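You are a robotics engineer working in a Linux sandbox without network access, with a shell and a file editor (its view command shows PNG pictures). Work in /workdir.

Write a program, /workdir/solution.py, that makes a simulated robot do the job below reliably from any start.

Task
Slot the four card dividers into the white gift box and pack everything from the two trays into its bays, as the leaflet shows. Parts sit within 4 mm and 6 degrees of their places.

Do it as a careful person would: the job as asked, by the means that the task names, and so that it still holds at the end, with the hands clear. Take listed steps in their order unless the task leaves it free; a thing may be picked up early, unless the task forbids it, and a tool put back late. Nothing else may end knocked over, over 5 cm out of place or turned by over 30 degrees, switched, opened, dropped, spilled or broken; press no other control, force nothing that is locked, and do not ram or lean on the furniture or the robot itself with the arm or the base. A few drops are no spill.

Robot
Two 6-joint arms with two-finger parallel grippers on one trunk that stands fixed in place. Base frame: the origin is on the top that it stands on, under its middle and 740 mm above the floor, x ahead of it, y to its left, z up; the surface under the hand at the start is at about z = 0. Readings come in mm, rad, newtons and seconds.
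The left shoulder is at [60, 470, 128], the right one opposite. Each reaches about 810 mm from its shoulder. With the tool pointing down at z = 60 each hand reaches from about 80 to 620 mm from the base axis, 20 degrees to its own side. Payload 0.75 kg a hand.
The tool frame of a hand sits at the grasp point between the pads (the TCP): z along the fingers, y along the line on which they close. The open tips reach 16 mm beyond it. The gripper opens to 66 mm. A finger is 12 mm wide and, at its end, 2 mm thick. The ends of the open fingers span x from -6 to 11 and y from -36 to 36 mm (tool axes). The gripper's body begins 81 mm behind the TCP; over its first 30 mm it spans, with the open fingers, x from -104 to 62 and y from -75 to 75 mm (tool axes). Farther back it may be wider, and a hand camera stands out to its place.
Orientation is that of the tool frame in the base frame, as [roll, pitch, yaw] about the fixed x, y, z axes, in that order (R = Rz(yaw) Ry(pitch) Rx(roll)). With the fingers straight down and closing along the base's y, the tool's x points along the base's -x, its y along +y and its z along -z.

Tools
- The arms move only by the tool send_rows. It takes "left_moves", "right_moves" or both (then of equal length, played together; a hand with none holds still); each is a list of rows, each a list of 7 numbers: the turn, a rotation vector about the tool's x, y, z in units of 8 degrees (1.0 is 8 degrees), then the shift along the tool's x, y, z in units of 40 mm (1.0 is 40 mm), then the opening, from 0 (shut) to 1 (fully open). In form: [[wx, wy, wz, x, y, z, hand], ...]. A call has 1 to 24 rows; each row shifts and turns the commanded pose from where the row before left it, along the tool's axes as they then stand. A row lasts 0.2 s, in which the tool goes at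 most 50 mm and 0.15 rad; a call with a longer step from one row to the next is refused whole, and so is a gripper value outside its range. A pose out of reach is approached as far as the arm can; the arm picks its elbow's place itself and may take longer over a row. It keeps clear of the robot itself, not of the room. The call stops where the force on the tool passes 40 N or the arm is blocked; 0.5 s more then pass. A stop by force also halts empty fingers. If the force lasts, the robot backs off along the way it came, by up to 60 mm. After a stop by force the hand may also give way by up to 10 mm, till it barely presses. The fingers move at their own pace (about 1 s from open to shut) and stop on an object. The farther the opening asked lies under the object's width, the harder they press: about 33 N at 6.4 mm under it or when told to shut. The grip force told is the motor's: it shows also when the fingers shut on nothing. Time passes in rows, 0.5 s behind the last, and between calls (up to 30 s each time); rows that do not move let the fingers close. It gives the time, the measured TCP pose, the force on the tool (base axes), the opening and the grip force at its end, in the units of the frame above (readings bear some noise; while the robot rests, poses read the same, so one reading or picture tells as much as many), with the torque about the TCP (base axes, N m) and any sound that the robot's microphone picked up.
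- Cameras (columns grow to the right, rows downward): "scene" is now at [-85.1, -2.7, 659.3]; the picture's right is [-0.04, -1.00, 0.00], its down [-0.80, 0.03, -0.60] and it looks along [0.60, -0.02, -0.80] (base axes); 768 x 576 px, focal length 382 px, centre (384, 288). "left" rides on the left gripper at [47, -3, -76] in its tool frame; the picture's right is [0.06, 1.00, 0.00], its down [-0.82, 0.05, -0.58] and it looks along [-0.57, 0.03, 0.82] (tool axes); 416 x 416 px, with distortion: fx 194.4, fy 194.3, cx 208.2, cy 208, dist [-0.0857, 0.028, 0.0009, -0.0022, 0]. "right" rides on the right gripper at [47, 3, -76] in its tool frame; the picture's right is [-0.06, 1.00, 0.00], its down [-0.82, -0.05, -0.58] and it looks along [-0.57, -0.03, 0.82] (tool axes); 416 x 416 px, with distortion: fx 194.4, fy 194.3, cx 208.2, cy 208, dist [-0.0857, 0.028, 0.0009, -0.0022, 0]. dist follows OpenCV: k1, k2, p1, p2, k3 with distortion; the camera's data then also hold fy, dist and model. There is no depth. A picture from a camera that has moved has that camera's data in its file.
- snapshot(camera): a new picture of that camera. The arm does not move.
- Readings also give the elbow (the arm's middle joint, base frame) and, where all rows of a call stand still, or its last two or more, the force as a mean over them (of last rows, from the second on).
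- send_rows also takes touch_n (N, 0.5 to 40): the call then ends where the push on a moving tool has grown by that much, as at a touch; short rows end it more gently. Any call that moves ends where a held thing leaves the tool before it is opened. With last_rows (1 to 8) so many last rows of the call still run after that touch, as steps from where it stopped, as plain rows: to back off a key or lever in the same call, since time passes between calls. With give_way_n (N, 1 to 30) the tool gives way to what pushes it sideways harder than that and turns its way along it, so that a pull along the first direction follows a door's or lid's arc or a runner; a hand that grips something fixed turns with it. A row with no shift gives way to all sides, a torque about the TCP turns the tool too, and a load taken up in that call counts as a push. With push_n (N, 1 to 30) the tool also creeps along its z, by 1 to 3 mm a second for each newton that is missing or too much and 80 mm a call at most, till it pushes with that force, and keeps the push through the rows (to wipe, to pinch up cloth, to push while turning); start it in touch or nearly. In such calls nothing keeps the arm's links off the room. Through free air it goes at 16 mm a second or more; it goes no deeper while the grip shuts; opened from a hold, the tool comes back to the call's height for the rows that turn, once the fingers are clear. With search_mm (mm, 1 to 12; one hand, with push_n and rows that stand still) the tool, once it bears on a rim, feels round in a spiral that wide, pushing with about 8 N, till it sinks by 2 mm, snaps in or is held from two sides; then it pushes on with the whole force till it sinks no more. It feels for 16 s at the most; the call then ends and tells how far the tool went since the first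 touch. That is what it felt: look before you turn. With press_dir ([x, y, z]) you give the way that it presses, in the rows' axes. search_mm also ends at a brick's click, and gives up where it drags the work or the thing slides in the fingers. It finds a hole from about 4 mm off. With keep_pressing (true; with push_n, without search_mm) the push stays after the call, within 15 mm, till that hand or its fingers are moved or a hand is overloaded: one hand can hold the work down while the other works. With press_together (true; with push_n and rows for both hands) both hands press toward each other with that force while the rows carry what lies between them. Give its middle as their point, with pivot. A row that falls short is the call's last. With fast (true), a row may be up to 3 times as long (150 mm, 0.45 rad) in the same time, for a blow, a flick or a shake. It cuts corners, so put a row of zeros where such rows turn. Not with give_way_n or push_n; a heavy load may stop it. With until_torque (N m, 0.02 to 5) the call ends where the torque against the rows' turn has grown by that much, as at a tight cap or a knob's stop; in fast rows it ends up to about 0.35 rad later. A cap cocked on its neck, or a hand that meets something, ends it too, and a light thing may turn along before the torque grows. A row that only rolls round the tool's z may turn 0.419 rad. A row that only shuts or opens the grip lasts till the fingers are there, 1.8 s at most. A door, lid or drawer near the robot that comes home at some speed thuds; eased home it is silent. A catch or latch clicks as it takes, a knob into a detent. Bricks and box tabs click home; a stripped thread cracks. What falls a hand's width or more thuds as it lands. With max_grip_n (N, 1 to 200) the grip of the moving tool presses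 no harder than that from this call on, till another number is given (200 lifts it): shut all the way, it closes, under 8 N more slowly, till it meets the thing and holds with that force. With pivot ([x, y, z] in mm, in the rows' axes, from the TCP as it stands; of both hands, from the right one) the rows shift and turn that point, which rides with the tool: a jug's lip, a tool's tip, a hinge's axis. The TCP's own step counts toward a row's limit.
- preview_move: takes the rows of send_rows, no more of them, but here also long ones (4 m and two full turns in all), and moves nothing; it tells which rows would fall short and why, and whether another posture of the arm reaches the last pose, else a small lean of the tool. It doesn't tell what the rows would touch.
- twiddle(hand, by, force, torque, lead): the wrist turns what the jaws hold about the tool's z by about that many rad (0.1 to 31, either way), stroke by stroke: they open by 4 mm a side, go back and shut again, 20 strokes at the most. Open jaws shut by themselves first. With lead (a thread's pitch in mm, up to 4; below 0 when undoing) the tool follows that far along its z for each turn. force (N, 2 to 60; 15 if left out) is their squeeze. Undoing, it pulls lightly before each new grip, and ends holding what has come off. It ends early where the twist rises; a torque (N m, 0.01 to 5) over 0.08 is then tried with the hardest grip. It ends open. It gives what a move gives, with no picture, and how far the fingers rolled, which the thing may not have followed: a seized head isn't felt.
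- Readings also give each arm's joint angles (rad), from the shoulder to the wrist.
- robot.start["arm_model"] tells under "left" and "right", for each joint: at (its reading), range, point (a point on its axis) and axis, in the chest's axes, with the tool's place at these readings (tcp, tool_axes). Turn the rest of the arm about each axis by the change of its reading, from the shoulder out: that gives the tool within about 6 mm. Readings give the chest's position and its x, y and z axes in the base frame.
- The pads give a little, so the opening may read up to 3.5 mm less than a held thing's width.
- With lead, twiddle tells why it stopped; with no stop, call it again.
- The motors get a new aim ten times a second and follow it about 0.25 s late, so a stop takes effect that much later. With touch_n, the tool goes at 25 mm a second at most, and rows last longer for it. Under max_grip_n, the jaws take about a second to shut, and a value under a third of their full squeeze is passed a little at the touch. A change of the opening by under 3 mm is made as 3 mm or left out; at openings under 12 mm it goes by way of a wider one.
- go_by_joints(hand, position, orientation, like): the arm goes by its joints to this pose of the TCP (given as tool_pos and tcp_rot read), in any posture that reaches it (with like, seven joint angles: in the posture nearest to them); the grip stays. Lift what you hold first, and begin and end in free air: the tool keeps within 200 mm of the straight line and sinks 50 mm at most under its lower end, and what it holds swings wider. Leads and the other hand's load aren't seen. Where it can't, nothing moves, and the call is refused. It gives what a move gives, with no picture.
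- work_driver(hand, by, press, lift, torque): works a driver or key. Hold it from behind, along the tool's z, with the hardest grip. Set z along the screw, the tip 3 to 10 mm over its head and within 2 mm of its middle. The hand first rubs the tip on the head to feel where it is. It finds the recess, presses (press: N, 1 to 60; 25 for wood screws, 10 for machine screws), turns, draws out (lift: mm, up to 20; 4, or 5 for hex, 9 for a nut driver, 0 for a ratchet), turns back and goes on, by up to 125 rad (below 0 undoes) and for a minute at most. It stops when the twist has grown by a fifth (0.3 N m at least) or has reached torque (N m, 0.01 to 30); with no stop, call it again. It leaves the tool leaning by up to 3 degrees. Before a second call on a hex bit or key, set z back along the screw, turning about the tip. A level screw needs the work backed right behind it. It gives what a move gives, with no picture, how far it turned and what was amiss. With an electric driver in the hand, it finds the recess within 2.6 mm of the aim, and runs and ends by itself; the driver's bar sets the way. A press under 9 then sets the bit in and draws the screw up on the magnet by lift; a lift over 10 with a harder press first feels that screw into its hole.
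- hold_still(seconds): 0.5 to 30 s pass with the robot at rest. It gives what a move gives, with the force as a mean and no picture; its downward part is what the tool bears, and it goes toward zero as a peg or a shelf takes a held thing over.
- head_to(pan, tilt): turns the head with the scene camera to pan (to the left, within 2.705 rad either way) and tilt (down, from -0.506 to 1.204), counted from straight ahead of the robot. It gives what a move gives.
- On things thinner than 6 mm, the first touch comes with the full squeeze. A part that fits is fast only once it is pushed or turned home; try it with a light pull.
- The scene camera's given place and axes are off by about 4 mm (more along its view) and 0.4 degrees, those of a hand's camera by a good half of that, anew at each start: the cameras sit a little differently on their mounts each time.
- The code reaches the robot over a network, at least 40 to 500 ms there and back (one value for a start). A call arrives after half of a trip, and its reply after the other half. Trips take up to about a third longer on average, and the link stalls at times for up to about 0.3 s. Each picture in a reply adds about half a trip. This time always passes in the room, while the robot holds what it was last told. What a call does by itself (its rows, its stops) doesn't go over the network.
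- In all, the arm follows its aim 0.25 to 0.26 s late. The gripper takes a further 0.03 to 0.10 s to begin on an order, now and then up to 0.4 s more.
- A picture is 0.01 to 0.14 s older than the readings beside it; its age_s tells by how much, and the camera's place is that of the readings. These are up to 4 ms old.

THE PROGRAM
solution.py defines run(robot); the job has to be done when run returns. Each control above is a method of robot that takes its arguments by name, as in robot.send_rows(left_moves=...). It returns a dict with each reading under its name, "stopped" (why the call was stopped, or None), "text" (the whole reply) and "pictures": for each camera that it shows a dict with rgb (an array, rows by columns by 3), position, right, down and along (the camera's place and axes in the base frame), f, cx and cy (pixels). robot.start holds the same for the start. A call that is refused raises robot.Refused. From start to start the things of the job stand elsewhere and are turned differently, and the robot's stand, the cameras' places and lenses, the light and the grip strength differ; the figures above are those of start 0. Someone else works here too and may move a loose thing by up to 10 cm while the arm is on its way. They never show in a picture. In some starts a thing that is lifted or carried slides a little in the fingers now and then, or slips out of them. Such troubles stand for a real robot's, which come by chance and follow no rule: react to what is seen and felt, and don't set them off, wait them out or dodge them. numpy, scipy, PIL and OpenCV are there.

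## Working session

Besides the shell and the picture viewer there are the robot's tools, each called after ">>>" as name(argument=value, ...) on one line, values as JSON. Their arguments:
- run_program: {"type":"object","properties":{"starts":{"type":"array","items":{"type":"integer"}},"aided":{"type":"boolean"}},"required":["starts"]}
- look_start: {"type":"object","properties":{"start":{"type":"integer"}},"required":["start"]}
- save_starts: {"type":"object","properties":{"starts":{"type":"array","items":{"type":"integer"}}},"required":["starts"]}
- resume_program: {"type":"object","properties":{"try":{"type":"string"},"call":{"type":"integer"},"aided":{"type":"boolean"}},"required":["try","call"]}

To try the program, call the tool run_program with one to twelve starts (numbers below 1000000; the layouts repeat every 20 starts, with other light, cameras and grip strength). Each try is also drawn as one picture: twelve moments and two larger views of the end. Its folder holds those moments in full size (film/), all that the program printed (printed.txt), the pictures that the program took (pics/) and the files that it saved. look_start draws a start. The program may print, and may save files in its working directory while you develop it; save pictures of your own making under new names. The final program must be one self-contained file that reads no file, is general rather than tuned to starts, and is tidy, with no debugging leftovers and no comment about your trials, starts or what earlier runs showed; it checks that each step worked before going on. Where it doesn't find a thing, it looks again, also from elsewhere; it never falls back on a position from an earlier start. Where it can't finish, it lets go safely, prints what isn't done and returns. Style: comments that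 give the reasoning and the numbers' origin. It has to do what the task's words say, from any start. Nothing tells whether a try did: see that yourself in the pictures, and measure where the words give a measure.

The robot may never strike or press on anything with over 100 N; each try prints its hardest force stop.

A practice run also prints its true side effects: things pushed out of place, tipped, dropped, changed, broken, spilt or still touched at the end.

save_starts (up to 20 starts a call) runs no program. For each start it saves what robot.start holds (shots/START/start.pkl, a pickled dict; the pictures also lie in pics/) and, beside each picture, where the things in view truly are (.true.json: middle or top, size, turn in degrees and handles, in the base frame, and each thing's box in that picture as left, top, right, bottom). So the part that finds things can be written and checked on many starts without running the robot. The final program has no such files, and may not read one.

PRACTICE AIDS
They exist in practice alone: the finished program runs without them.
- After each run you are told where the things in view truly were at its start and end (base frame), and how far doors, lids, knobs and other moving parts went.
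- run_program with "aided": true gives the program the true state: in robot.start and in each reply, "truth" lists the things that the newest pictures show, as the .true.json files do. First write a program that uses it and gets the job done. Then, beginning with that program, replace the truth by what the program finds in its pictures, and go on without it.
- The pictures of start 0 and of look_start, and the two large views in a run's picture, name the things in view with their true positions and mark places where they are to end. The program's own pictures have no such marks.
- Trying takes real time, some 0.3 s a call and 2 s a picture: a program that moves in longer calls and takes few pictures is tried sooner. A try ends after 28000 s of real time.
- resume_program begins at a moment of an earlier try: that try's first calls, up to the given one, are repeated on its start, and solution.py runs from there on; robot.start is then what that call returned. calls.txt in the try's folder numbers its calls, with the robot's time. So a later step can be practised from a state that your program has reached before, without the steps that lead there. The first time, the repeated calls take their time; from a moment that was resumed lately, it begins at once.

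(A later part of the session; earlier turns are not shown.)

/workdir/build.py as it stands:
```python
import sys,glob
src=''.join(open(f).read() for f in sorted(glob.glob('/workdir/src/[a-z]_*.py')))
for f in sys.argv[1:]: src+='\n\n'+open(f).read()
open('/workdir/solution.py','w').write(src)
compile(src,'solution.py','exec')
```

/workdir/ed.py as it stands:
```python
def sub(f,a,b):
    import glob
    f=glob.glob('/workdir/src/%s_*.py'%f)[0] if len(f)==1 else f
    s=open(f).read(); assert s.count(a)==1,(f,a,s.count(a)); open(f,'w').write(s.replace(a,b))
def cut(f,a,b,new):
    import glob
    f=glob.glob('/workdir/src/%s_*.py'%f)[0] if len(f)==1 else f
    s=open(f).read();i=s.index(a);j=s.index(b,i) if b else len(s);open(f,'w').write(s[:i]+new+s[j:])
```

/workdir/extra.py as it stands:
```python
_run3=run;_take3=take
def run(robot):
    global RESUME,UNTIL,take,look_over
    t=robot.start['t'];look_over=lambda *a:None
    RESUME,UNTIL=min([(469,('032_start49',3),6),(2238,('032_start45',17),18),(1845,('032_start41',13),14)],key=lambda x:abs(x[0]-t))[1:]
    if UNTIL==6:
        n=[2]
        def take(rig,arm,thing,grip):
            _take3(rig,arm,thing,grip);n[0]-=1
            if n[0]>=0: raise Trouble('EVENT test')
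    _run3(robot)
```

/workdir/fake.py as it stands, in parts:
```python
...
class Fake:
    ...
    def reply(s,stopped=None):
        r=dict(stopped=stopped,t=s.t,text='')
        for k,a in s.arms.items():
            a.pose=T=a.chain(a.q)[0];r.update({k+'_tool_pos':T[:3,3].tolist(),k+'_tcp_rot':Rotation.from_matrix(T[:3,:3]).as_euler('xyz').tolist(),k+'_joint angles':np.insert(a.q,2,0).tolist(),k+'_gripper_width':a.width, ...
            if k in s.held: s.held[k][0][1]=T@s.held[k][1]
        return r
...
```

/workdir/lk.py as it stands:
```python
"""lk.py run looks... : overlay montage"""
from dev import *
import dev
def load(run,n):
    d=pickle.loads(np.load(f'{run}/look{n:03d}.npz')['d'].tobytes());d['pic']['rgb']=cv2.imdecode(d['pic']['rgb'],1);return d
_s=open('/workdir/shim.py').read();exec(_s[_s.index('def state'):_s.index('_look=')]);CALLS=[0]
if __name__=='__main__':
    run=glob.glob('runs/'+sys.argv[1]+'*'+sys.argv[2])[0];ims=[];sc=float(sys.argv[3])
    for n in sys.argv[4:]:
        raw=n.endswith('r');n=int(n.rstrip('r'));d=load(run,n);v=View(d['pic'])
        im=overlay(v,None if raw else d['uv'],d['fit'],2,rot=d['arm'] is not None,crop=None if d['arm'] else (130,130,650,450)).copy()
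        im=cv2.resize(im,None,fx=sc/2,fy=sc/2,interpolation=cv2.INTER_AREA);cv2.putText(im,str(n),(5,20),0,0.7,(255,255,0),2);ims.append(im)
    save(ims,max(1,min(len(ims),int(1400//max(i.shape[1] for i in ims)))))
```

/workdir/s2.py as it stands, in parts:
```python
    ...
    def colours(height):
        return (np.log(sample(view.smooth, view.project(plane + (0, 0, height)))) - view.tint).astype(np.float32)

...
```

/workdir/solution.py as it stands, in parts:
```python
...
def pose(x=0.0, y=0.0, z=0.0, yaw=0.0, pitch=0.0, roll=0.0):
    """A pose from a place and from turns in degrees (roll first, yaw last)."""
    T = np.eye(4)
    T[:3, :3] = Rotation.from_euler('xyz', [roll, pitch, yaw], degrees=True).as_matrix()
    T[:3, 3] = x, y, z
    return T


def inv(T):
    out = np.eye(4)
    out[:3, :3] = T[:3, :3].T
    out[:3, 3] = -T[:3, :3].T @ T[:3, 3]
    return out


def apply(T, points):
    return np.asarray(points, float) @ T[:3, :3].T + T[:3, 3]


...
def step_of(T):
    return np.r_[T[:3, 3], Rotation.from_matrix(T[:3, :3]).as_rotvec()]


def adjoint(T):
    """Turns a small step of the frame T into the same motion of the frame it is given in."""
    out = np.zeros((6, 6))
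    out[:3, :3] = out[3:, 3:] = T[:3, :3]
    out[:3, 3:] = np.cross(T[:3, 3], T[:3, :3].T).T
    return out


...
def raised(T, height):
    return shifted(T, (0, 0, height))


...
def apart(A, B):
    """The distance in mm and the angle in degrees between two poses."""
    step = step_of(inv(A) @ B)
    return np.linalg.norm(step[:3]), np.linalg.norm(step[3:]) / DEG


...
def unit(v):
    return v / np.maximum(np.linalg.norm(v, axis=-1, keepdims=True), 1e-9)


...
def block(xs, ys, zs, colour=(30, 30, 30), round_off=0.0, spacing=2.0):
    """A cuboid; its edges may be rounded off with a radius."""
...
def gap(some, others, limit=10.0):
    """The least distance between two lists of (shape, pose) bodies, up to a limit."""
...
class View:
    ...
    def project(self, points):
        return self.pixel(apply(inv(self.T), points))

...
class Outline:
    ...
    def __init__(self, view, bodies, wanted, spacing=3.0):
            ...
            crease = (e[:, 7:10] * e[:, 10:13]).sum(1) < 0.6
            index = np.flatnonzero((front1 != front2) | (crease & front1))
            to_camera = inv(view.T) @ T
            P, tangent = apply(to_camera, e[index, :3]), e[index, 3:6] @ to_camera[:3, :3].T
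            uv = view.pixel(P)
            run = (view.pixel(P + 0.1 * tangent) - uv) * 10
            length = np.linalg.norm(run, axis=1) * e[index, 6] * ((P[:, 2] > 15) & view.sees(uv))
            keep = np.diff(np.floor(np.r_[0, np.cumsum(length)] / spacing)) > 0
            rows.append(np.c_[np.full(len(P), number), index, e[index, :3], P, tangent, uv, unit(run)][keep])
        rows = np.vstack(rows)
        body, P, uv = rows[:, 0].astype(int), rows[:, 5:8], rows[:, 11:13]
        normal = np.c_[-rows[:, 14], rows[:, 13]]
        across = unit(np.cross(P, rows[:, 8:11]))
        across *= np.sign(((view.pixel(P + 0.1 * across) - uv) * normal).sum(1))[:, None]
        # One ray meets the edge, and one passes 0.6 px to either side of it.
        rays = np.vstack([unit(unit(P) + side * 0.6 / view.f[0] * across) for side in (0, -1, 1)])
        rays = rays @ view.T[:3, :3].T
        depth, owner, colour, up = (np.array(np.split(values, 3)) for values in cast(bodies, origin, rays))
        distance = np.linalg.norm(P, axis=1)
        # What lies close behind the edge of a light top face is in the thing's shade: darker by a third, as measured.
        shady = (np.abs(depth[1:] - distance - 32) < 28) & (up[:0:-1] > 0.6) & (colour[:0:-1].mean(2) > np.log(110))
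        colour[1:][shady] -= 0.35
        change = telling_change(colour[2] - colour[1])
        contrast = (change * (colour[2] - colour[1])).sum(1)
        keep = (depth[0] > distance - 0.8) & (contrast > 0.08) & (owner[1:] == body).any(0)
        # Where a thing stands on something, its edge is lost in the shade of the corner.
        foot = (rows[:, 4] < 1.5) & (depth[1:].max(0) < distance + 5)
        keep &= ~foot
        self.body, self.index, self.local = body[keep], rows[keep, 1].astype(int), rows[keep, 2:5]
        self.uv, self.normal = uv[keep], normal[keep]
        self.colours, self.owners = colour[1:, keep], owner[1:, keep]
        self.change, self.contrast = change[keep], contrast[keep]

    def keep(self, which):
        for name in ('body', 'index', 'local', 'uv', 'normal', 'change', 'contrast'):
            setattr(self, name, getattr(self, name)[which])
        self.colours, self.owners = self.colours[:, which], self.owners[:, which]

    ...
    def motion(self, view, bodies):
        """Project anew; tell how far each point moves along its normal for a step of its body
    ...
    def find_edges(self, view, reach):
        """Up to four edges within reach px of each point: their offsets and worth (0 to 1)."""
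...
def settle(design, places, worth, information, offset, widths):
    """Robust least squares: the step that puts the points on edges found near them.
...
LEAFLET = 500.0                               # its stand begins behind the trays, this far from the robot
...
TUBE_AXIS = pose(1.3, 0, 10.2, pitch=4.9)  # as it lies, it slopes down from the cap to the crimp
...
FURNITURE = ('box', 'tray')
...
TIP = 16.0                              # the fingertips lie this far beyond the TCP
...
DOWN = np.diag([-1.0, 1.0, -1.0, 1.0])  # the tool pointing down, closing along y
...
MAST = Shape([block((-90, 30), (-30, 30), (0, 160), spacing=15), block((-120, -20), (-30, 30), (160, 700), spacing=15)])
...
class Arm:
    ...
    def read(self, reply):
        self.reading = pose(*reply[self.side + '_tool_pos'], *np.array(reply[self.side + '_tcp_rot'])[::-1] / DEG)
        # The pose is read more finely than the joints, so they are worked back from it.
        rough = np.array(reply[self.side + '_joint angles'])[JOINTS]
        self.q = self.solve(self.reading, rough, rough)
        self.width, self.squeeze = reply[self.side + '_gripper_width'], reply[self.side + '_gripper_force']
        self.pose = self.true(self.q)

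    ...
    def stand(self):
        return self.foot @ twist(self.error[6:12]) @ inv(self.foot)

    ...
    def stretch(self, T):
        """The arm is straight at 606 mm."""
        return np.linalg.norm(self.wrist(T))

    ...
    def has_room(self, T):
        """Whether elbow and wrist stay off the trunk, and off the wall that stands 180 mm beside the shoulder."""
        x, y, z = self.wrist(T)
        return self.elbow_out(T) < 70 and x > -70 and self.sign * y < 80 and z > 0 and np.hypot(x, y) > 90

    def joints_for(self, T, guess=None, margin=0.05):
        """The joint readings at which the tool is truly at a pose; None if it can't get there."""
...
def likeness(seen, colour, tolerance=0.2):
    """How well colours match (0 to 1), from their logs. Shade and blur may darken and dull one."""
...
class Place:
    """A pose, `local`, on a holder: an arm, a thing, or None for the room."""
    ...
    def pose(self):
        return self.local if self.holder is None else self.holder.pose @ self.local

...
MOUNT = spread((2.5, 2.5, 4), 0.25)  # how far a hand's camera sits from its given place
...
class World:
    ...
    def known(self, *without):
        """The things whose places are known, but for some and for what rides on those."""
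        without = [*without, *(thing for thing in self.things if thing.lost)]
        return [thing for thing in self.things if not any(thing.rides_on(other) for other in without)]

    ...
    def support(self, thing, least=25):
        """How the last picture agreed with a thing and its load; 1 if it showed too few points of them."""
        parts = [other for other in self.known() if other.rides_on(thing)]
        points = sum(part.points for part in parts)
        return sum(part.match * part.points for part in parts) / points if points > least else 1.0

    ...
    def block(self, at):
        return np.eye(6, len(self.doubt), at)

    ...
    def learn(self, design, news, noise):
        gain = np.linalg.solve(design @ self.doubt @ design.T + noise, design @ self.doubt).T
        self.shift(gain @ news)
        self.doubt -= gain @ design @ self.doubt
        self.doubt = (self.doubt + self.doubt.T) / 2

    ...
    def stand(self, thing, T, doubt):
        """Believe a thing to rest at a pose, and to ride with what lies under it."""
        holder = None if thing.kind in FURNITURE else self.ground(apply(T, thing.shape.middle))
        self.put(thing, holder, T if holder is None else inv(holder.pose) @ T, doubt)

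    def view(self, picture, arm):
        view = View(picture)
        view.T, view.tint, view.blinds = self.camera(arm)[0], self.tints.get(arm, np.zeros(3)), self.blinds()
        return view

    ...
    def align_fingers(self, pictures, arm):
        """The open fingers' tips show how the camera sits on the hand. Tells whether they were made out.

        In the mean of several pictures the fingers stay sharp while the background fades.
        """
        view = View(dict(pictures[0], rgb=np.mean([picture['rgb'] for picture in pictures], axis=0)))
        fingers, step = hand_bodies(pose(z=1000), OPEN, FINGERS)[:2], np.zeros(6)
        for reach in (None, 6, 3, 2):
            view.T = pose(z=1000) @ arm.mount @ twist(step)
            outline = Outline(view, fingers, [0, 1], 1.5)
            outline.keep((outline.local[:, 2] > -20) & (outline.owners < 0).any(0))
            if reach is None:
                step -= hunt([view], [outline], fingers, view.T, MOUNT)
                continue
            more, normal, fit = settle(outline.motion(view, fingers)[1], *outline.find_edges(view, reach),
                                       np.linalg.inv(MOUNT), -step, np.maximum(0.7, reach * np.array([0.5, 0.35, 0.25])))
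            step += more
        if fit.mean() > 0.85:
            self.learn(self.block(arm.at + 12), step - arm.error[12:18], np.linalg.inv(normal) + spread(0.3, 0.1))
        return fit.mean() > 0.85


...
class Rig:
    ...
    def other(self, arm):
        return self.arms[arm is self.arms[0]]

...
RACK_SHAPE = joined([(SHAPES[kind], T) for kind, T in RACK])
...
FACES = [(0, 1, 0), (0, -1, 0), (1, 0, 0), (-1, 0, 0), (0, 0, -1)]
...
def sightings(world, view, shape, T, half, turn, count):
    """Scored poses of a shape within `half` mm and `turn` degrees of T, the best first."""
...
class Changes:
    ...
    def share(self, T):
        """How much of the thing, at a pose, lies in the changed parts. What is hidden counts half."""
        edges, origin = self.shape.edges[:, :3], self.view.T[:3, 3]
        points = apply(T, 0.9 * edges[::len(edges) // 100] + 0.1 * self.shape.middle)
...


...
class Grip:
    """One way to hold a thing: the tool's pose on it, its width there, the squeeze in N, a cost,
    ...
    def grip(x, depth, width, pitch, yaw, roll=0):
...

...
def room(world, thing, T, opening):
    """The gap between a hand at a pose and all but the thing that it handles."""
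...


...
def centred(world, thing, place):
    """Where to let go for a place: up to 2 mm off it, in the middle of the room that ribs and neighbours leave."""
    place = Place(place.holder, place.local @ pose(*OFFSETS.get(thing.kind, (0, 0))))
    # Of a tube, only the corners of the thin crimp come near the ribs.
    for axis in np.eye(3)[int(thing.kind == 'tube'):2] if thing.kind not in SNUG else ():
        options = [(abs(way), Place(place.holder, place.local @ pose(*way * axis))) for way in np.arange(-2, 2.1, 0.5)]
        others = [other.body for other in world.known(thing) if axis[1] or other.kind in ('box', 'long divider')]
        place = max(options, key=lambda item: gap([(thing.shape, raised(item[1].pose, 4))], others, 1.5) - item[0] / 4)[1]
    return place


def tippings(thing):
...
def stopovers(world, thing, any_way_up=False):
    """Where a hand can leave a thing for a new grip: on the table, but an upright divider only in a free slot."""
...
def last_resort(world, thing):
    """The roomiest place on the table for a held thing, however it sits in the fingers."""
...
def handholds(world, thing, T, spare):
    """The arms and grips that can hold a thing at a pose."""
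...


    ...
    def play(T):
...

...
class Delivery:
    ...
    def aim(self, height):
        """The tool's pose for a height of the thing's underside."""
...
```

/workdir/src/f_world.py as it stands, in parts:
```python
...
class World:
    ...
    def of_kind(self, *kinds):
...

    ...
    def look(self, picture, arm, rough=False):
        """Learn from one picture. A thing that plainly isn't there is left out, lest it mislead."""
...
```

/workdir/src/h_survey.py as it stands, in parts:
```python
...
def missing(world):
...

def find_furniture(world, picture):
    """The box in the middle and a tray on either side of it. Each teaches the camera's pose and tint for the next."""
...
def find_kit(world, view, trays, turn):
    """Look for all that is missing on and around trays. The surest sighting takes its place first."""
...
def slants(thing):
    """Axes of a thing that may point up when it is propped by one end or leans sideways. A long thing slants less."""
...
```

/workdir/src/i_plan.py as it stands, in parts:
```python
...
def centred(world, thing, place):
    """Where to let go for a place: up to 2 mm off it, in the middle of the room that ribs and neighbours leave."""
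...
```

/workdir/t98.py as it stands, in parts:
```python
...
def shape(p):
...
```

```bash
cd /workdir && cat src/j_skills.py
```

```text
# ----------------------------------------------------------------------------
# Taking and putting
# ----------------------------------------------------------------------------
def holds(arm, thing):
    """The pads give a little, so the opening reads somewhat less than the thing's width."""
    return max(thing.grip.width - 6, 0.6) < arm.width < thing.grip.width + 4


def check_hold(arm, thing):
    if not holds(arm, thing):
        raise Trouble('the %s is not in the hand' % thing.kind)


def seat_in_hand(world, arm, thing, grip):
    """The pads centre a thing and turn it parallel to them; along them it stays as it lay."""
    world.hand_over(thing, arm)
    world.loosen(thing.at, seen_from(thing.local, np.eye(4), spread((0.3, 3, 0.3), (2, 0.3, 3))))
    squared = [1, 3, 5]
    noise = spread(0.3, (0.35, 0, 0.3 if thing.kind in DIVIDERS else 0.7))[squared][:, squared]
    world.learn((adjoint(thing.local) @ world.block(thing.at))[squared], -step_of(thing.local @ grip.tool)[squared], noise)


def take(rig, arm, thing, grip):
    """Come down on a thing in stages, making sure at each that it is still there, and lift it."""
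    world, planned = rig.world, thing.pose
    slotted = thing.kind in SNUG and thing.rides_on(world.box) and lowest(*thing.body) < FLOOR + 10

    def tool(height=0.0):
        return backed_off(levelled(thing) @ grip.tool, height)

    def check(least):
        if slotted:
            return rig.follow([arm], thing)
        world.loosen(thing.at, resting(thing.shape, thing.pose, 0.7, 0.5, 0.1, 0.7))
        rig.follow([arm], thing, resting(thing.shape, thing.pose, 8, 6, 1, 1), least=least)
        if apart(thing.pose, planned)[0] > 6:
            world.hand_over(thing, None)  # it stays where it was seen, even if its tray has moved too
            thing.lost = True
            raise Trouble('the %s has moved' % thing.kind)

    overview = View(rig.overview())
    rig.travel(arm, tool(next((height for height in (50, 70) if room(world, thing, tool(height), OPEN + 10) >= 6), 90)))
    check(0.28)
    if thing.points == 0 and not slotted:
        thing.lost = True
        raise Trouble('the %s is not to be seen' % thing.kind)
    thing.before = overview, thing.pose
    # The insert's holes leave the fingers less room than is seen from outside.
    extras = (10,) if thing.kind == 'insert' else (24, 18, 12)
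    extra = next((extra for extra in extras if room(world, thing, tool(), min(OPEN, grip.width + extra)) > 2), 6)
    rig.fingers(arm, grip.width + extra)
    depth = apply(thing.pose, thing.shape.corners)[:, 2].max() - apply(tool(), FINGERTIPS)[:, 2].min()
    rig.creep(arm, tool(depth + 6), 20, backed_off)
    check(0.25)
    if rig.creep(arm, tool(-grip.sink), 8, backed_off) > 2.5 + grip.sink:
        raise Trouble('the fingers met something above the %s' % thing.kind)
    check(0.15)
    thing.grip = grip
    rig.fingers(arm, 0, grip.force)
    for _ in range(5):  # fingertips that press on the table stick there, till the hand eases up
        if grip.sink and arm.width > grip.width + 1:
            rig.move(arm, [raised(arm.pose, 0.3)])
            rig.fingers(arm, 0)
    check_hold(arm, thing)
    seat_in_hand(world, arm, thing, grip)
    start = arm.pose
    rig.move(arm, [raised(start, 15)], pace=4)
    rig.move(arm, [raised(start, 50)], pace=15)
    check_hold(arm, thing)


def watch_point(rig, arm, T, thing, target):
    """The pose from which the free hand best tells the height of a thing at a target, while the other hand is at T."""
    world, free = rig.world, rig.other(arm)
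    working = hand_bodies(T, arm.width) + hand_bodies(raised(T, 60), arm.width)
    bodies = [(thing.shape, target)] + world.bodies(thing) + working[:4]
    view, best = View(rig.robot.start['pictures'][free.side]), (0, None)
    for yaw, pitch in itertools.product((30, 60, 90), (-25, -45)):
        for distance in range(220, 460, 30):
            X = viewpoint(free, apply(target, thing.shape.middle), -free.sign * yaw, pitch, distance)
            hand = hand_bodies(X, OPEN)
            if reaches(free, X, 0) and apply(X, FINGERTIPS)[:, 2].min() > 105 and gap(hand, working, 30) >= 30:
                view.T = X @ free.mount
                by_height = Outline(view, bodies + hand, [0]).motion(view, bodies)[0][:, 2]
                best = max(best, (np.abs(by_height).sum(), X), key=lambda item: item[0])
                break
    return best[1]


def watchers(rig, arm, T, thing, target):
    """One camera can't tell depth, so the free hand comes to watch from the side. Gives the hands that look."""
    X = watch_point(rig, arm, T, thing, target)
    if X is None:
        return [arm]
    rig.travel(rig.other(arm), X)
    return [rig.other(arm), arm]


def draw_out(rig, arm):
    """Lift the fingers slowly out from between things, and open them when they are clear."""
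    start = arm.pose
    rig.move(arm, [raised(start, 20)], pace=5)
    rig.move(arm, [rig.above(arm, raised(start, 45), RIM + 35)], pace=20)
    rig.fingers(arm, OPEN)


# The stops on the way down into the box: the height of the thing's underside, and the sideways miss
# that is allowed there. A strict stop lies just above each edge that a thing could catch on (the rim
# at 62, ribs and dividers at 40, the insert at 34, the notches at 22), and a mere check 8 mm below it.
ANY = 99.0
SNUG_STOPS = [(68, 2.0), (57, ANY), (52, ANY), (43.5, 0.8), (32, ANY)]
STOPS = {'short divider': SNUG_STOPS, 'long divider': SNUG_STOPS + [(25.5, 1.2), (14, ANY)], 'insert': SNUG_STOPS,
         'bottle': [(72, 2.0), (50, ANY), (37.5, 0.8), (26, ANY)]}
LOOSE_STOPS = [(72, 2.0), (44, 1.5)]
# A divider is only 2 mm shorter than the box is wide. Turned a little, it passes the rim with 7 mm to
# spare, and the walls centre it as it is turned back. The insert passes the rim 3 mm off the wall.
ENTRIES = {'short divider': [pose(yaw=15), pose(yaw=-15)], 'long divider': [pose(yaw=12), pose(yaw=-12)],
           'insert': [pose(y=3)]}


class Delivery:
    """Lowering the held thing to a place and letting go of it."""

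    def __init__(self, rig, arm, place):
        self.rig, self.world, self.arm, self.place = rig, rig.world, arm, place
        self.thing, self.cameras = rig.held(arm), [arm]
        self.snug = self.thing.kind in SNUG and place.holder is not None
        self.entry = min(ENTRIES.get(self.thing.kind, [pose()]), key=self.effort) if self.snug else pose()
        self.plan()

    def effort(self, entry):
        T = raised(self.place.pose @ entry, RIM) @ inv(self.thing.local)
        return not reaches(self.arm, T, 8), strain(self.arm, T)

    def plan(self):
        """Choose the pose in which to let go, for the thing as it now sits in the fingers."""
        thing = self.thing
        self.seat = thing.local
        grip = Grip(inv(self.seat), thing.grip.width, thing.grip.force, 0)
        self.release = landing(self.world, self.arm, thing, grip, self.place.pose, 75, spare=0)[1]
        if self.release is None:
            raise Trouble('there is no room for the %s' % thing.kind)

    def bottom(self):
        return lowest(self.thing.shape, self.place.pose @ self.release)

    def aim(self, height):
        """The tool's pose for a height of the thing's underside."""
        T = self.place.pose @ between(pose(), self.entry, np.clip((height - 52) / 5, 0, 1))
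        if self.snug and self.thing.kind == 'bottle' and height > 20:
            # A bottle enters its hole wherever the insert stands, and then draws that along to its place.
            holes = [self.world.of_kind('insert')[0].pose @ pose(y=y) for y in HOLES]
            T = min(holes, key=lambda hole: apart(hole, self.place.pose)[0])
        return raised(T @ self.release, height - self.bottom()) @ inv(self.thing.local)

    def slide_since(self, seat):
        corners = self.thing.shape.corners
        return np.linalg.norm(apply(self.thing.local, corners) - apply(seat, corners), axis=1).max()

    def inspect(self):
        """Look at the thing and its place. The box is light and may have been nudged."""
        world, thing = self.world, self.thing
        check_hold(self.arm, thing)
        world.loosen(thing.at, in_fingers(thing, 0.1, 0.1))
        world.loosen(world.box.at, spread((0.5, 0.5, 0), (0, 0, 0.2)))
        self.rig.follow(self.cameras, thing, in_fingers(thing, 5, 6))

    def miss(self, height):
        """The largest sideways offset of the thing's corners from where they should be."""
        corners = apply(self.thing.local, self.thing.shape.corners)
        return np.abs((apply(self.arm.pose, corners) - apply(self.aim(height), corners)) @ self.place.pose[:3, :2]).max()

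    def approach(self):
        """Bring the thing over its place, and see whether it has slid in the fingers on the way."""
        rig, arm = self.rig, self.arm
        rig.travel(arm, within_reach(arm, self.aim(98 if self.place.holder else self.bottom() + 30)))
        if self.place.holder:
            T = self.aim(max(40, self.bottom()))
            self.cameras = watchers(rig, arm, T, self.thing, T @ self.thing.local)
        self.world.loosen(self.thing.at, in_fingers(self.thing, 0.6, 0.4))
        self.inspect()
        if self.slide_since(self.seat) > 2:
            self.plan()

    def lower(self):
        """Go from stop to stop. After a miss, rise a little and come down again; after a catch, go back."""
        stops = STOPS.get(self.thing.kind, LOOSE_STOPS) if self.place.holder else [(self.bottom() + 14, ANY)]
        last = (self.bottom() + 0.5, 1.2 if self.place.holder and self.thing.kind not in DIVIDERS else ANY)
        stops = [stop for stop in stops if stop[0] > last[0] + 6] + [last]
        at, misses, catches = 0, 0, 0
        while catches < (5 if self.snug else 3) and misses < 8:
            (height, play), seat = stops[at], self.thing.local
            self.rig.creep(self.arm, self.aim(height), 5 if self.snug else 8)
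            self.inspect()
            short = self.thing.middle[2] - apply(self.aim(height) @ self.thing.local, self.thing.shape.middle)[2]
            # Past its last edge a snug thing can't catch; if it stays short there, it is already on the floor.
            if short > 2.5 * (1 + catches * (self.snug and height == last[0])) or self.slide_since(seat) > 4:
                at, catches = max(0, at - 1), catches + 1
            elif self.miss(height) > play * (1 + misses / 4):
                misses += 1
            elif at + 1 < len(stops):
                at, misses = at + 1, 0
                continue
            else:
                return
            self.rig.move(self.arm, [within_reach(self.arm, self.aim(stops[at][0] + 8.5))], pace=4)
        raise Trouble('the %s does not go into its place' % self.thing.kind)

    def let_go(self):
        """Open a little, draw the fingers out, and see where the thing has come to rest."""
        rig, world, arm, thing = self.rig, self.world, self.arm, self.thing
        rig.fingers(arm, thing.grip.width + LET_GO + (20 if self.place.holder is None else 2 * (thing.grip.width < 10)))
        doubt = resting(thing.shape, self.place.pose, *((0.5, 0.3, 0.2, 0.2) if self.snug else (2, 2, 0.3, 0.4)))
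        perches = [between(thing.pose, self.place.pose, share) for share in (0, 0.4, 1)]
        world.put(thing, self.place.holder, self.place.local, doubt)
        draw_out(rig, arm)
        for other in neighbours(world, thing, thing.pose):
            world.loosen(other.at, resting(other.shape, other.pose, 1, 0.7))
        rig.follow(self.cameras, thing, resting(thing.shape, thing.pose, 4, 4, 0.3, 0.4), perches, 0.25)

    def run(self):
        self.approach()
        self.lower()
        self.let_go()


def ease(rig, thing, place):
    """Draw a thing toward a place close by, with the fingertips on its top. Tells whether a hand got there."""
    world = rig.world
    arm, tool = pressing(world, thing, place)
    if arm is None:
        return False
    rig.park(rig.other(arm))
    rig.travel(arm, rig.above(arm, thing.pose @ tool, RIM + 30))
    cameras = watchers(rig, arm, thing.pose @ tool, thing, thing.pose)
    world.loosen(thing.at, resting(thing.shape, thing.pose, 0.7, 0.5))
    rig.follow(cameras, thing, least=0.25)
    rig.fingers(arm, AJAR)
    rig.creep(arm, raised(thing.pose @ tool, 1), 8)
    spot, turn = apply(tool, POINT), np.clip(yaw_of(place.pose @ inv(thing.pose)), -10, 10)
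    went = rig.drag(arm, (apply(place.pose, spot) - apply(thing.pose, spot)) * (1, 1, 0), turn)
    draw_out(rig, arm)
    # The fingertips may have slid, the thing may have turned about its other end, or it may still be caught up.
    drawn = shifted(thing.pose, went - 0.6 * unit(went))
    off = inv(place.pose) @ drawn
    T = place.pose @ pose(*off[:2, 3], 0, yaw_of(off))
    world.stand(thing, T, resting(thing.shape, T, 1.5, 1.5, 0.3, 0.4))
    world.loosen(world.box.at, spread((1, 1, 0), (0, 0, 0.4)))
    rig.follow(cameras, thing, resting(thing.shape, T, 4, 4, 0.3, 0.4), [drawn, place.pose], 0.25)
    return True


def deliver(rig, thing, places):
    """Put the held thing down at the first of some places that suits it as it sits in the hand, or else wherever it can."""
    world = rig.world
    for place in places + stopovers(world, thing) + stopovers(world, thing, any_way_up=True) + [last_resort(world, thing)]:
        try:
            delivery = Delivery(rig, thing.holder, place)
        except Trouble:
            continue
        thing.tried[place.spot] += 1
        return delivery.run()
    raise Trouble('there is no room to put the %s down' % thing.kind)


def pass_across(rig, thing, meeting, goal):
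    """Hold a divider out by its edges, for the other hand to take it by its faces."""
    world, giver, taker = rig.world, thing.holder, rig.other(thing.holder)
    rig.travel(giver, meeting.pose @ inv(thing.local))
    for place, grip in itertools.product([goal] + stopovers(world, thing), GRIPS[thing.kind]):
        T = thing.pose @ grip.tool
        if (reaches(taker, T, 0, 0) and gap(hand_bodies(T, 30), hand_bodies(giver.pose, OPEN)) > 5
                and landing(world, taker, thing, grip, place.pose, 10)[1] is not None):
            break
    else:
        raise Trouble('the other hand cannot take the %s over' % thing.kind)
    rig.travel(taker, T @ pose(z=-70))
    rig.fingers(taker, 30)
    for back in (30, 10, 0):
        world.loosen(thing.at, seen_from(thing.local, pose(z=TIP), spread(0.5, 1)))
        rig.follow([taker, giver], thing, in_fingers(thing, 5, 6))
        check_hold(giver, thing)
        rig.move(taker, [thing.pose @ grip.tool @ pose(z=-back)], pace=5)
    rig.fingers(taker, 0, grip.force)
    rig.fingers(giver, OPEN)
    thing.grip = grip
    seat_in_hand(world, taker, thing, grip)
    rig.move(giver, [giver.pose @ pose(z=-60)], pace=10)
    rig.park(giver)
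    check_hold(taker, thing)


def carry(rig, thing, goal):
    """One leg of a thing's way to its goal. Tells whether there is a way."""
    if thing.holder not in rig.arms:
        leg = route(rig.world, thing, goal)
        if leg is None:
            return False
        arm, grip, stop = leg
        thing.tried[arm, grip] += 1
        take(rig, arm, thing, grip)
        if lowest(thing.shape, stop.pose) > RIM:
            pass_across(rig, thing, stop, goal)
        else:
            goal = stop
    deliver(rig, thing, [goal])
    return True


def set_aside(rig, thing):
    """After a trouble, a fresh grip is the safest. Only an upright divider can't stand on the table for one."""
    if thing.holder in rig.arms and not (thing.kind in DIVIDERS and thing.grip in GRIPS[thing.kind]):
        deliver(rig, thing, [])


def withdraw(rig):
    """After a trouble: note what has slipped from the fingers, and lift both hands clear."""
    for arm in rig.arms:
        thing = rig.held(arm)
        if thing is not None and not holds(arm, thing):
            rig.world.hand_over(thing, None)
            thing.lost, thing = True, None
        if thing is None and 0.6 < arm.width < OPEN - 2:
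            rig.fingers(arm, max(arm.opening, arm.width + LET_GO))
        T = within_reach(arm, backed_off(arm.pose, 25 if thing is None else 0))
        rig.move(arm, [T, rig.above(arm, T, CLEAR)], pace=10)
        if thing is None and arm.opening < OPEN:
            rig.fingers(arm, OPEN)
```

```bash
cd /workdir && head -c 600 solution.py; ls src; cat > e80.py <<'E'
from ed import *
s=open('src/a_geom.py').read()
if not s.startswith('"""'):
    open('src/a_geom.py','w').write('''"""Slot four dividers into the gift box and pack the kit from both trays into its bays, as the leaflet shows.

The arms are soft and misread by several degrees, while the slots leave about a millimetre of play.
So nothing is done by the readings alone:

- Each thing is modelled by a few convex solids. One Kalman filter holds their poses together with
  the errors of the arms and the cameras, and every picture refines it by the edges that it shows.
- Hand, grip and lean are chosen by reach and by the room that the fingers have at both ends of the way.
- A thing is taken and lowered in stages, with a look at each; over the box the other hand watches too.
- After any trouble (a thing moved, slid, fell or caught), the hands withdraw, the scene is surveyed
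  anew, and the work goes on from how things then stand.

Lengths are in mm; angles are in degrees, but those of joints and of small steps in rad.
"""
'''+s)
E
python3 e80.py; python3 build.py; python3 -m pyflakes solution.py 2>&1 | head; awk 'length>125' solution.py | wc -l; awk '{ if (length>m) m=length } END {print m}' solution.py; wc solution.py; grep -n "open(\|pickle\|truth\|print(" solution.py
```

```text
import collections
import copy
import functools
import itertools

import cv2
import numpy as np
from scipy.linalg import block_diag
from scipy.spatial import ConvexHull, KDTree
from scipy.spatial.transform import Rotation

DEG = np.pi / 180


class Trouble(Exception):
    """A step did not work out; the text says which."""


# ----------------------------------------------------------------------------
# Poses: 4 x 4 matrices, lengths in mm
# ----------------------------------------------------------------------------
def pose(x=0.0, y=0.0, z=0.0, yaw=0.0, pitch=0.0, roll=0.0):
    """A pose fa_geom.py
b_view.py
c_things.py
d_arm.py
e_find.py
f_world.py
g_rig.py
h_survey.py
i_plan.py
j_skills.py
k_job.py
python3.13: No module named pyflakes
2
130
  2493  17253 128531 solution.py
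1911:    def is_open(place):
2486:        print('Stopped: %s. Not packed: %s.' % (trouble, left or 'nothing'))
2490:        print('The hands could not be taken away: %s.' % trouble)
2493:            print('The %s does not seem to sit exactly in its place.' % thing.kind)
```

```bash
cd /workdir && cat > t106.py <<'E'
import ast,collections,re
src=open('solution.py').read();tree=ast.parse(src)
loads=collections.Counter(n.id for n in ast.walk(tree) if isinstance(n,ast.Name) and isinstance(n.ctx,ast.Load))
attrs=collections.Counter(n.attr for n in ast.walk(tree) if isinstance(n,ast.Attribute) and isinstance(n.ctx,ast.Load))
for n in ast.walk(tree):
    if isinstance(n,(ast.Import,ast.ImportFrom)):
        for a in n.names:
            if not loads[(a.asname or a.name)]: print('unused import',a.name)
    if isinstance(n,(ast.FunctionDef,ast.ClassDef)) and not loads[n.name] and not attrs[n.name] and not n.name.startswith('__'): print('unused def',n.name)
    if isinstance(n,ast.Attribute) and isinstance(n.ctx,ast.Store) and not attrs[n.attr]: print('unused attr',n.attr,n.lineno)
    if isinstance(n,ast.FunctionDef):
        l={m.id for m in ast.walk(n) if isinstance(m,ast.Name) and isinstance(m.ctx,ast.Load)}
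        for m in ast.walk(n):
            if isinstance(m,ast.Name) and isinstance(m.ctx,ast.Store) and m.id not in l and m.id!='_': print('unused local',n.name,m.id,m.lineno)
        for a in n.args.args:
            if a.arg not in l and a.arg!='self': print('unused arg',n.name,a.arg)
for n in tree.body:
    if isinstance(n,ast.Assign):
        for m in ast.walk(n):
            if isinstance(m,ast.Name) and isinstance(m.ctx,ast.Store) and not loads[m.id]: print('unused global',m.id)
for i,l in enumerate(src.split('\n')):
    if len(l)>122: print(i+1,len(l),l[:200])
E
python3 t106.py
```

```text
unused import functools
unused attr index 376
unused attr squeeze 676
847 125             full += 1 if outline.owners[1 - side, i] else 1 - likeness(outline.colours[1 - side, i], colour, shape.tolerance)
1183 123         there = self.known(*(thing for thing in things if self.support(thing) < (0.3 if thing.kind in FURNITURE else 0.2)))
1202 124         """Seek a thing within a wide doubt of its pose, or caught up near some perches. Believe only a far better match."""
1416 126            'short divider': FACES[:2], 'long divider': FACES[2:4], 'tube': [tuple(TUBE_AXIS[:3, 0]), tuple(TUBE_OVER[2, :3])]}
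1476 123             found += [(score + 0.2, kind, tray, T) for score, T in sightings(world, view, RACK_SHAPE, floor, 140, turn, 4)]
1579 124     return [tuple(pose(yaw=90 * (thing.kind == 'long divider'))[:3, :3] @ pose(pitch=side * pitch, roll=side * roll)[2, :3])
1720 130         return Grip(TUBE_AXIS @ pose(x, roll=roll) @ pose(pitch=pitch) @ pose(yaw=yaw) @ DOWN @ pose(z=depth - TIP), width, 12, 3)
1913 123         return (max(apart(place.pose, thing.pose)) > 15 and thing.tried[place.spot] < 3 and gap(body, [(MAST, pose())]) > 5
2009 124             if apply(T, thing.shape.corners)[:, 0].max() < LEAFLET and play(flat) > -2 and handholds(world, thing, flat, 4):
2033 123     world.learn((adjoint(thing.local) @ world.block(thing.at))[squared], -step_of(thing.local @ grip.tool)[squared], noise)
2267 124     """Put the held thing down at the first of some places that suits it as it sits in the hand, or else wherever it can."""
2269 123     for place in places + stopovers(world, thing) + stopovers(world, thing, any_way_up=True) + [last_resort(world, thing)]:
```

```bash
cd /workdir && grep -n "squeeze\|\.index\b\|functools" shim.py drops.py dev.py extra.py src/*.py | cut -c1-170; awk 'length>120 {print FILENAME":"FNR": "$0}' src/*.py
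```

```text
shim.py:2:import pickle, time, traceback, functools
shim.py:20:      things=[dict({k:v for k,v in vars(t).items() if k not in('shape','holder','tried','before')},grip=t.grip and dict(vars(t.grip)),holder=None if t.holder i
shim.py:62:    @functools.wraps(f)
shim.py:76:wrap(None,'seat_in_hand',lambda w,a,t,g:log('gripped',a.width,a.squeeze,st6(inv(t.pose@g.tool)@a.pose)))
shim.py:87:    n=PACKING.index(step);pickle.dump((state(rig.world,True),[rig.world.things.index(t) for t in packed]),open('cp%02d.pkl'%n,'wb'));log('CHECKPOINT',n)
shim.py:111:            n=PACKING.index(step)
src/a_geom.py:17:import functools
src/b_view.py:106:        self.body, self.index, self.local = body[keep], rows[keep, 1].astype(int), rows[keep, 2:5]
src/d_arm.py:100:        self.width, self.squeeze = reply[self.side + '_gripper_width'], reply[self.side + '_gripper_force']
src/i_plan.py:7:    """One way to hold a thing: the tool's pose on it, its width there, the squeeze in N, a cost,
src/i_plan.py:50:# and soft things get a light squeeze; the thin dividers feel the full one at the first touch anyway.
src/d_arm.py:38: # The foot and the mast of the scene camera, between the arms. The robot keeps its hands off them, as preview_move tells.
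src/e_find.py:10:     vivid = np.clip((seen * colour).sum(-1) / ((colour ** 2).sum(-1) + 1e-6), 1 - 2.25 * tolerance, 1 + 1.25 * tolerance)
src/e_find.py:54:             full += 1 if outline.owners[1 - side, i] else 1 - likeness(outline.colours[1 - side, i], colour, shape.tolerance)
src/f_world.py:264:         there = self.known(*(thing for thing in things if self.support(thing) < (0.3 if thing.kind in FURNITURE else 0.2)))
src/f_world.py:283:         """Seek a thing within a wide doubt of its pose, or caught up near some perches. Believe only a far better match."""
src/f_world.py:318:                                        np.linalg.inv(MOUNT), -step, np.maximum(0.7, reach * np.array([0.5, 0.35, 0.25])))
src/h_survey.py:17:            'short divider': FACES[:2], 'long divider': FACES[2:4], 'tube': [tuple(TUBE_AXIS[:3, 0]), tuple(TUBE_OVER[2, :3])]}
src/h_survey.py:77:             found += [(score + 0.2, kind, tray, T) for score, T in sightings(world, view, RACK_SHAPE, floor, 140, turn, 4)]
src/h_survey.py:165:             cv2.fillConvexPoly(self.mask, cv2.convexHull(view.project(apply(T, self.shape.corners)).astype(np.int32)), 1)
src/h_survey.py:180:     return [tuple(pose(yaw=90 * (thing.kind == 'long divider'))[:3, :3] @ pose(pitch=side * pitch, roll=side * roll)[2, :3])
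src/h_survey.py:192:             peaks = sorted(((score * changes.share(X) - rise / 1000, X) for score, X in peaks), key=lambda peak: -peak[0])
src/h_survey.py:199:     """How plainly a view shows a thing's marks where a pose would have them: above 0 if they are there, below if not."""
src/i_plan.py:34:         return Grip(TUBE_AXIS @ pose(x, roll=roll) @ pose(pitch=pitch) @ pose(yaw=yaw) @ DOWN @ pose(z=depth - TIP), width, 12, 3)
src/i_plan.py:99:         q = arm.joints_for(X, margin=0.1 + 0.1 * spare) if arm.stretch(X) < 591 - 7 * spare and arm.has_room(X) else None
src/i_plan.py:147:         place = max(options, key=lambda item: gap([(thing.shape, raised(item[1].pose, 4))], others, 1.5) - item[0] / 4)[1]
src/i_plan.py:227:         return (max(apart(place.pose, thing.pose)) > 15 and thing.tried[place.spot] < 3 and gap(body, [(MAST, pose())]) > 5
src/i_plan.py:323:             if apply(T, thing.shape.corners)[:, 0].max() < LEAFLET and play(flat) > -2 and handholds(world, thing, flat, 4):
src/j_skills.py:22:     world.learn((adjoint(thing.local) @ world.block(thing.at))[squared], -step_of(thing.local @ grip.tool)[squared], noise)
src/j_skills.py:173:         return np.abs((apply(self.arm.pose, corners) - apply(self.aim(height), corners)) @ self.place.pose[:3, :2]).max()
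src/j_skills.py:256:     """Put the held thing down at the first of some places that suits it as it sits in the hand, or else wherever it can."""
src/j_skills.py:258:     for place in places + stopovers(world, thing) + stopovers(world, thing, any_way_up=True) + [last_resort(world, thing)]:
```

```bash
cd /workdir && cat > e81.py <<'E'
from ed import *
sub('a',"import functools\n","")
sub('b',"""            rows.append(np.c_[np.full(len(P), number), index, e[index, :3], P, tangent, uv, unit(run)][keep])
        rows = np.vstack(rows)
        body, P, uv = rows[:, 0].astype(int), rows[:, 5:8], rows[:, 11:13]
        normal = np.c_[-rows[:, 14], rows[:, 13]]
        across = unit(np.cross(P, rows[:, 8:11]))
""","""            rows.append(np.c_[np.full(len(P), number), e[index, :3], P, tangent, uv, unit(run)][keep])
        body, local, P, tangent, uv, run = np.hsplit(np.vstack(rows), (1, 4, 7, 10, 12))
        body, normal = body[:, 0].astype(int), np.c_[-run[:, 1], run[:, 0]]
        across = unit(np.cross(P, tangent))
""")
sub('b',"""        foot = (rows[:, 4] < 1.5) & (depth[1:].max(0) < distance + 5)
        keep &= ~foot
        self.body, self.index, self.local = body[keep], rows[keep, 1].astype(int), rows[keep, 2:5]
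        self.uv, self.normal = uv[keep], normal[keep]
""","""        keep &= (local[:, 2] >= 1.5) | (depth[1:].max(0) >= distance + 5)
        self.body, self.local, self.uv, self.normal = body[keep], local[keep], uv[keep], normal[keep]
""")
sub('b',"('body', 'index', 'local',","('body', 'local',")
sub('d',"self.width, self.squeeze = reply[self.side + '_gripper_width'], reply[self.side + '_gripper_force']","self.width = reply[self.side + '_gripper_width']")
sub('shim.py',"a.width,a.squeeze,","a.width,")
sub('d',"# The foot and the mast of the scene camera, between the arms. The robot keeps its hands off them, as preview_move tells.",
        "# The foot and the mast of the scene camera, between the arms. The robot keeps its hands out of this room.")
sub('e',"""    vivid = np.clip((seen * colour).sum(-1) / ((colour ** 2).sum(-1) + 1e-6), 1 - 2.25 * tolerance, 1 + 1.25 * tolerance)
""","""    vivid = (seen * colour).sum(-1) / ((colour ** 2).sum(-1) + 1e-6)
    vivid = np.clip(vivid, 1 - 2.25 * tolerance, 1 + 1.25 * tolerance)
""")
sub('e',"""            full += 1 if outline.owners[1 - side, i] else 1 - likeness(outline.colours[1 - side, i], colour, shape.tolerance)
""","""            crease = outline.owners[1 - side, i] == 0
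            full += 1 - likeness(outline.colours[1 - side, i], colour, shape.tolerance) if crease else 1
""")
sub('f',"""        there = self.known(*(thing for thing in things if self.support(thing) < (0.3 if thing.kind in FURNITURE else 0.2)))
""","""        absent = [thing for thing in things if self.support(thing) < (0.3 if thing.kind in FURNITURE else 0.2)]
        there = self.known(*absent)
""")
sub('f','"""Seek a thing within a wide doubt of its pose, or caught up near some perches. Believe only a far better match."""',
        '"""Seek a thing within a wide doubt, or caught up near some perches. Believe only a far better match."""')
sub('f',"""            more, normal, fit = settle(outline.motion(view, fingers)[1], *outline.find_edges(view, reach),
                                       np.linalg.inv(MOUNT), -step, np.maximum(0.7, reach * np.array([0.5, 0.35, 0.25])))
""","""            widths = np.maximum(0.7, reach * np.array([0.5, 0.35, 0.25]))
            more, normal, fit = settle(outline.motion(view, fingers)[1], *outline.find_edges(view, reach),
                                       np.linalg.inv(MOUNT), -step, widths)
""")
sub('h',"""'long divider': FACES[2:4], 'tube': [tuple""","""'long divider': FACES[2:4],
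           'tube': [tuple""")
sub('h',"""            found += [(score + 0.2, kind, tray, T) for score, T in sightings(world, view, RACK_SHAPE, floor, 140, turn, 4)]
""","""            found += [(score + 0.2, kind, tray, T) for score, T in
                      sightings(world, view, RACK_SHAPE, floor, 140, turn, 4)]
""")
sub('h',"""            cv2.fillConvexPoly(self.mask, cv2.convexHull(view.project(apply(T, self.shape.corners)).astype(np.int32)), 1)
""","""            corners = view.project(apply(T, self.shape.corners)).astype(np.int32)
            cv2.fillConvexPoly(self.mask, cv2.convexHull(corners), 1)  # or it has fallen right back
""")
sub('h',"""    return [tuple(pose(yaw=90 * (thing.kind == 'long divider'))[:3, :3] @ pose(pitch=side * pitch, roll=side * roll)[2, :3])
""","""    lengthwise = pose(yaw=90 * (thing.kind == 'long divider'))[:3, :3]
    return [tuple(lengthwise @ pose(pitch=side * pitch, roll=side * roll)[2, :3])
""")
sub('h',"""            peaks = sorted(((score * changes.share(X) - rise / 1000, X) for score, X in peaks), key=lambda peak: -peak[0])
""","""            peaks = [(score * changes.share(X) - rise / 1000, X) for score, X in peaks]
            peaks.sort(key=lambda peak: -peak[0])
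""")
sub('h','"""How plainly a view shows a thing\'s marks where a pose would have them: above 0 if they are there, below if not."""',
        '"""How plainly a view shows a thing\'s marks where a pose would have them; below 0 if they are lacking."""')
sub('i',"""        return Grip(TUBE_AXIS @ pose(x, roll=roll) @ pose(pitch=pitch) @ pose(yaw=yaw) @ DOWN @ pose(z=depth - TIP), width, 12, 3)
""","""        T = TUBE_AXIS @ pose(x, roll=roll) @ pose(pitch=pitch) @ pose(yaw=yaw)
        return Grip(T @ DOWN @ pose(z=depth - TIP), width, 12, 3)
""")
sub('i',"""        q = arm.joints_for(X, margin=0.1 + 0.1 * spare) if arm.stretch(X) < 591 - 7 * spare and arm.has_room(X) else None
""","""        in_range = arm.stretch(X) < 591 - 7 * spare and arm.has_room(X)
        q = arm.joints_for(X, margin=0.1 + 0.1 * spare) if in_range else None
""")
sub('i',"""        options = [(abs(way), Place(place.holder, place.local @ pose(*way * axis))) for way in np.arange(-2, 2.1, 0.5)]
        others = [other.body for other in world.known(thing) if axis[1] or other.kind in ('box', 'long divider')]
        place = max(options, key=lambda item: gap([(thing.shape, raised(item[1].pose, 4))], others, 1.5) - item[0] / 4)[1]
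""","""        others = [other.body for other in world.known(thing) if axis[1] or other.kind in ('box', 'long divider')]
        ways = np.arange(-2, 2.1, 0.5)
        gaps = [gap([(thing.shape, raised(place.pose @ pose(*way * axis), 4))], others, 1.5) for way in ways]
        place = Place(place.holder, place.local @ pose(*ways[np.argmax(gaps - np.abs(ways) / 4)] * axis))
""")
sub('i',"""        return (max(apart(place.pose, thing.pose)) > 15 and thing.tried[place.spot] < 3 and gap(body, [(MAST, pose())]) > 5
                and gap(body""","""        return (max(apart(place.pose, thing.pose)) > 15 and thing.tried[place.spot] < 3
                and gap(body, [(MAST, pose())]) > 5 and gap(body""")
sub('i',"""            if apply(T, thing.shape.corners)[:, 0].max() < LEAFLET and play(flat) > -2 and handholds(world, thing, flat, 4):
""","""            clear = apply(T, thing.shape.corners)[:, 0].max() < LEAFLET and play(flat) > -2
            if clear and handholds(world, thing, flat, 4):
""")
sub('j',"""    world.learn((adjoint(thing.local) @ world.block(thing.at))[squared], -step_of(thing.local @ grip.tool)[squared], noise)
""","""    design = adjoint(thing.local) @ world.block(thing.at)
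    world.learn(design[squared], -step_of(thing.local @ grip.tool)[squared], noise)
""")
sub('j',"""        return np.abs((apply(self.arm.pose, corners) - apply(self.aim(height), corners)) @ self.place.pose[:3, :2]).max()
""","""        offsets = apply(self.arm.pose, corners) - apply(self.aim(height), corners)
        return np.abs(offsets @ self.place.pose[:3, :2]).max()
""")
sub('j','''    """Put the held thing down at the first of some places that suits it as it sits in the hand, or else wherever it can."""
    world = rig.world
    for place in places + stopovers(world, thing) + stopovers(world, thing, any_way_up=True) + [last_resort(world, thing)]:
''','''    """Put the held thing down at the first of some places that suits it as it sits in the hand, or else aside."""
    world = rig.world
    aside = stopovers(world, thing) + stopovers(world, thing, any_way_up=True) + [last_resort(world, thing)]
    for place in places + aside:
''')
E
python3 e81.py; python3 build.py; python3 t106.py; awk 'length>120 {print FNR": "length}' solution.py; cat t54.py | head -30; export OMP_NUM_THREADS=1 OPENBLAS_NUM_THREADS=1; timeout 400 python3 t54.py 2 2>&1 | tail -5
```

```text
1922 123                 and gap(body, [(MAST, pose())]) > 5 and gap(body, world.bodies(thing), 30) > (0.3 if place.holder else 20))
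1922: 123
"""survey regression on the first scene picture of recorded runs"""
from lk import *
for run in sorted(glob.glob('runs/0[12]*_start*'))[-int(sys.argv[1]):]:
    try: d=load(run,0)
    except Exception: continue
    if d['arm']: continue
    w=restore(d['before']);w.things=[];w.doubt=w.doubt[:54,:54];p=d['pic']
    find_furniture(w,p);find_kit(w,w.look(p,None),w.of_kind('tray'),12);w.look(p,None)
    print(run,missing(w),' '.join('%s:%.2f'%(t.kind[:4],t.match) for t in sorted(w.things,key=lambda t:t.match)[:5]),flush=True)
```

```bash
cd /workdir && cat > e82.py <<'E'
from ed import *
sub('i',"""                and gap(body, [(MAST, pose())]) > 5 and gap(body""","""                and gap(body, [(MAST, pose())]) > 5
                and gap(body""")
E
python3 e82.py; python3 build.py; cat > t107.py <<'E'
"""same results from two source trees"""
import glob,pickle,sys,numpy as np,types
outs=[]
for d in sys.argv[1:3]:
    g={};exec(''.join(open(f).read() for f in sorted(glob.glob(d+'/[a-z]_*.py'))),g);m=types.SimpleNamespace(**g)
    st=pickle.load(open(sorted(glob.glob('shots/*/start.pkl'))[3],'rb'));w=m.World(st);p=st['pictures']['scene']
    m.find_furniture(w,p);m.find_kit(w,w.look(p,None),w.of_kind('tray'),12);w.look(p,None)
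    o=[t.pose for t in w.things]
    for k,x,y,z in m.PACKING:
        t=[t for t in w.of_kind(k) if t.holder is not w.box][0];pl=m.centred(w,t,m.Place(w.box,m.pose(x,y,4+z)));o.append(pl.local);t.holder,t.local=w.box,pl.local
    outs.append(np.array(o));print(d,m.missing(w),m.slants(w.of_kind('long divider')[0])[0])
print(np.abs(outs[0]-outs[1]).max())
E
export OMP_NUM_THREADS=1 OPENBLAS_NUM_THREADS=1; timeout 500 python3 t107.py src_041 src; df -h /workdir | tail -1
```

```text
src_041 [] (np.float64(-7.594372760115068e-17), np.float64(-0.34202014332566866), np.float64(0.9396926207859083))
src [] (np.float64(-7.594372760115068e-17), np.float64(-0.34202014332566866), np.float64(0.9396926207859083))
0.0
/dev/vda        252G   26G   56G  32% /
```

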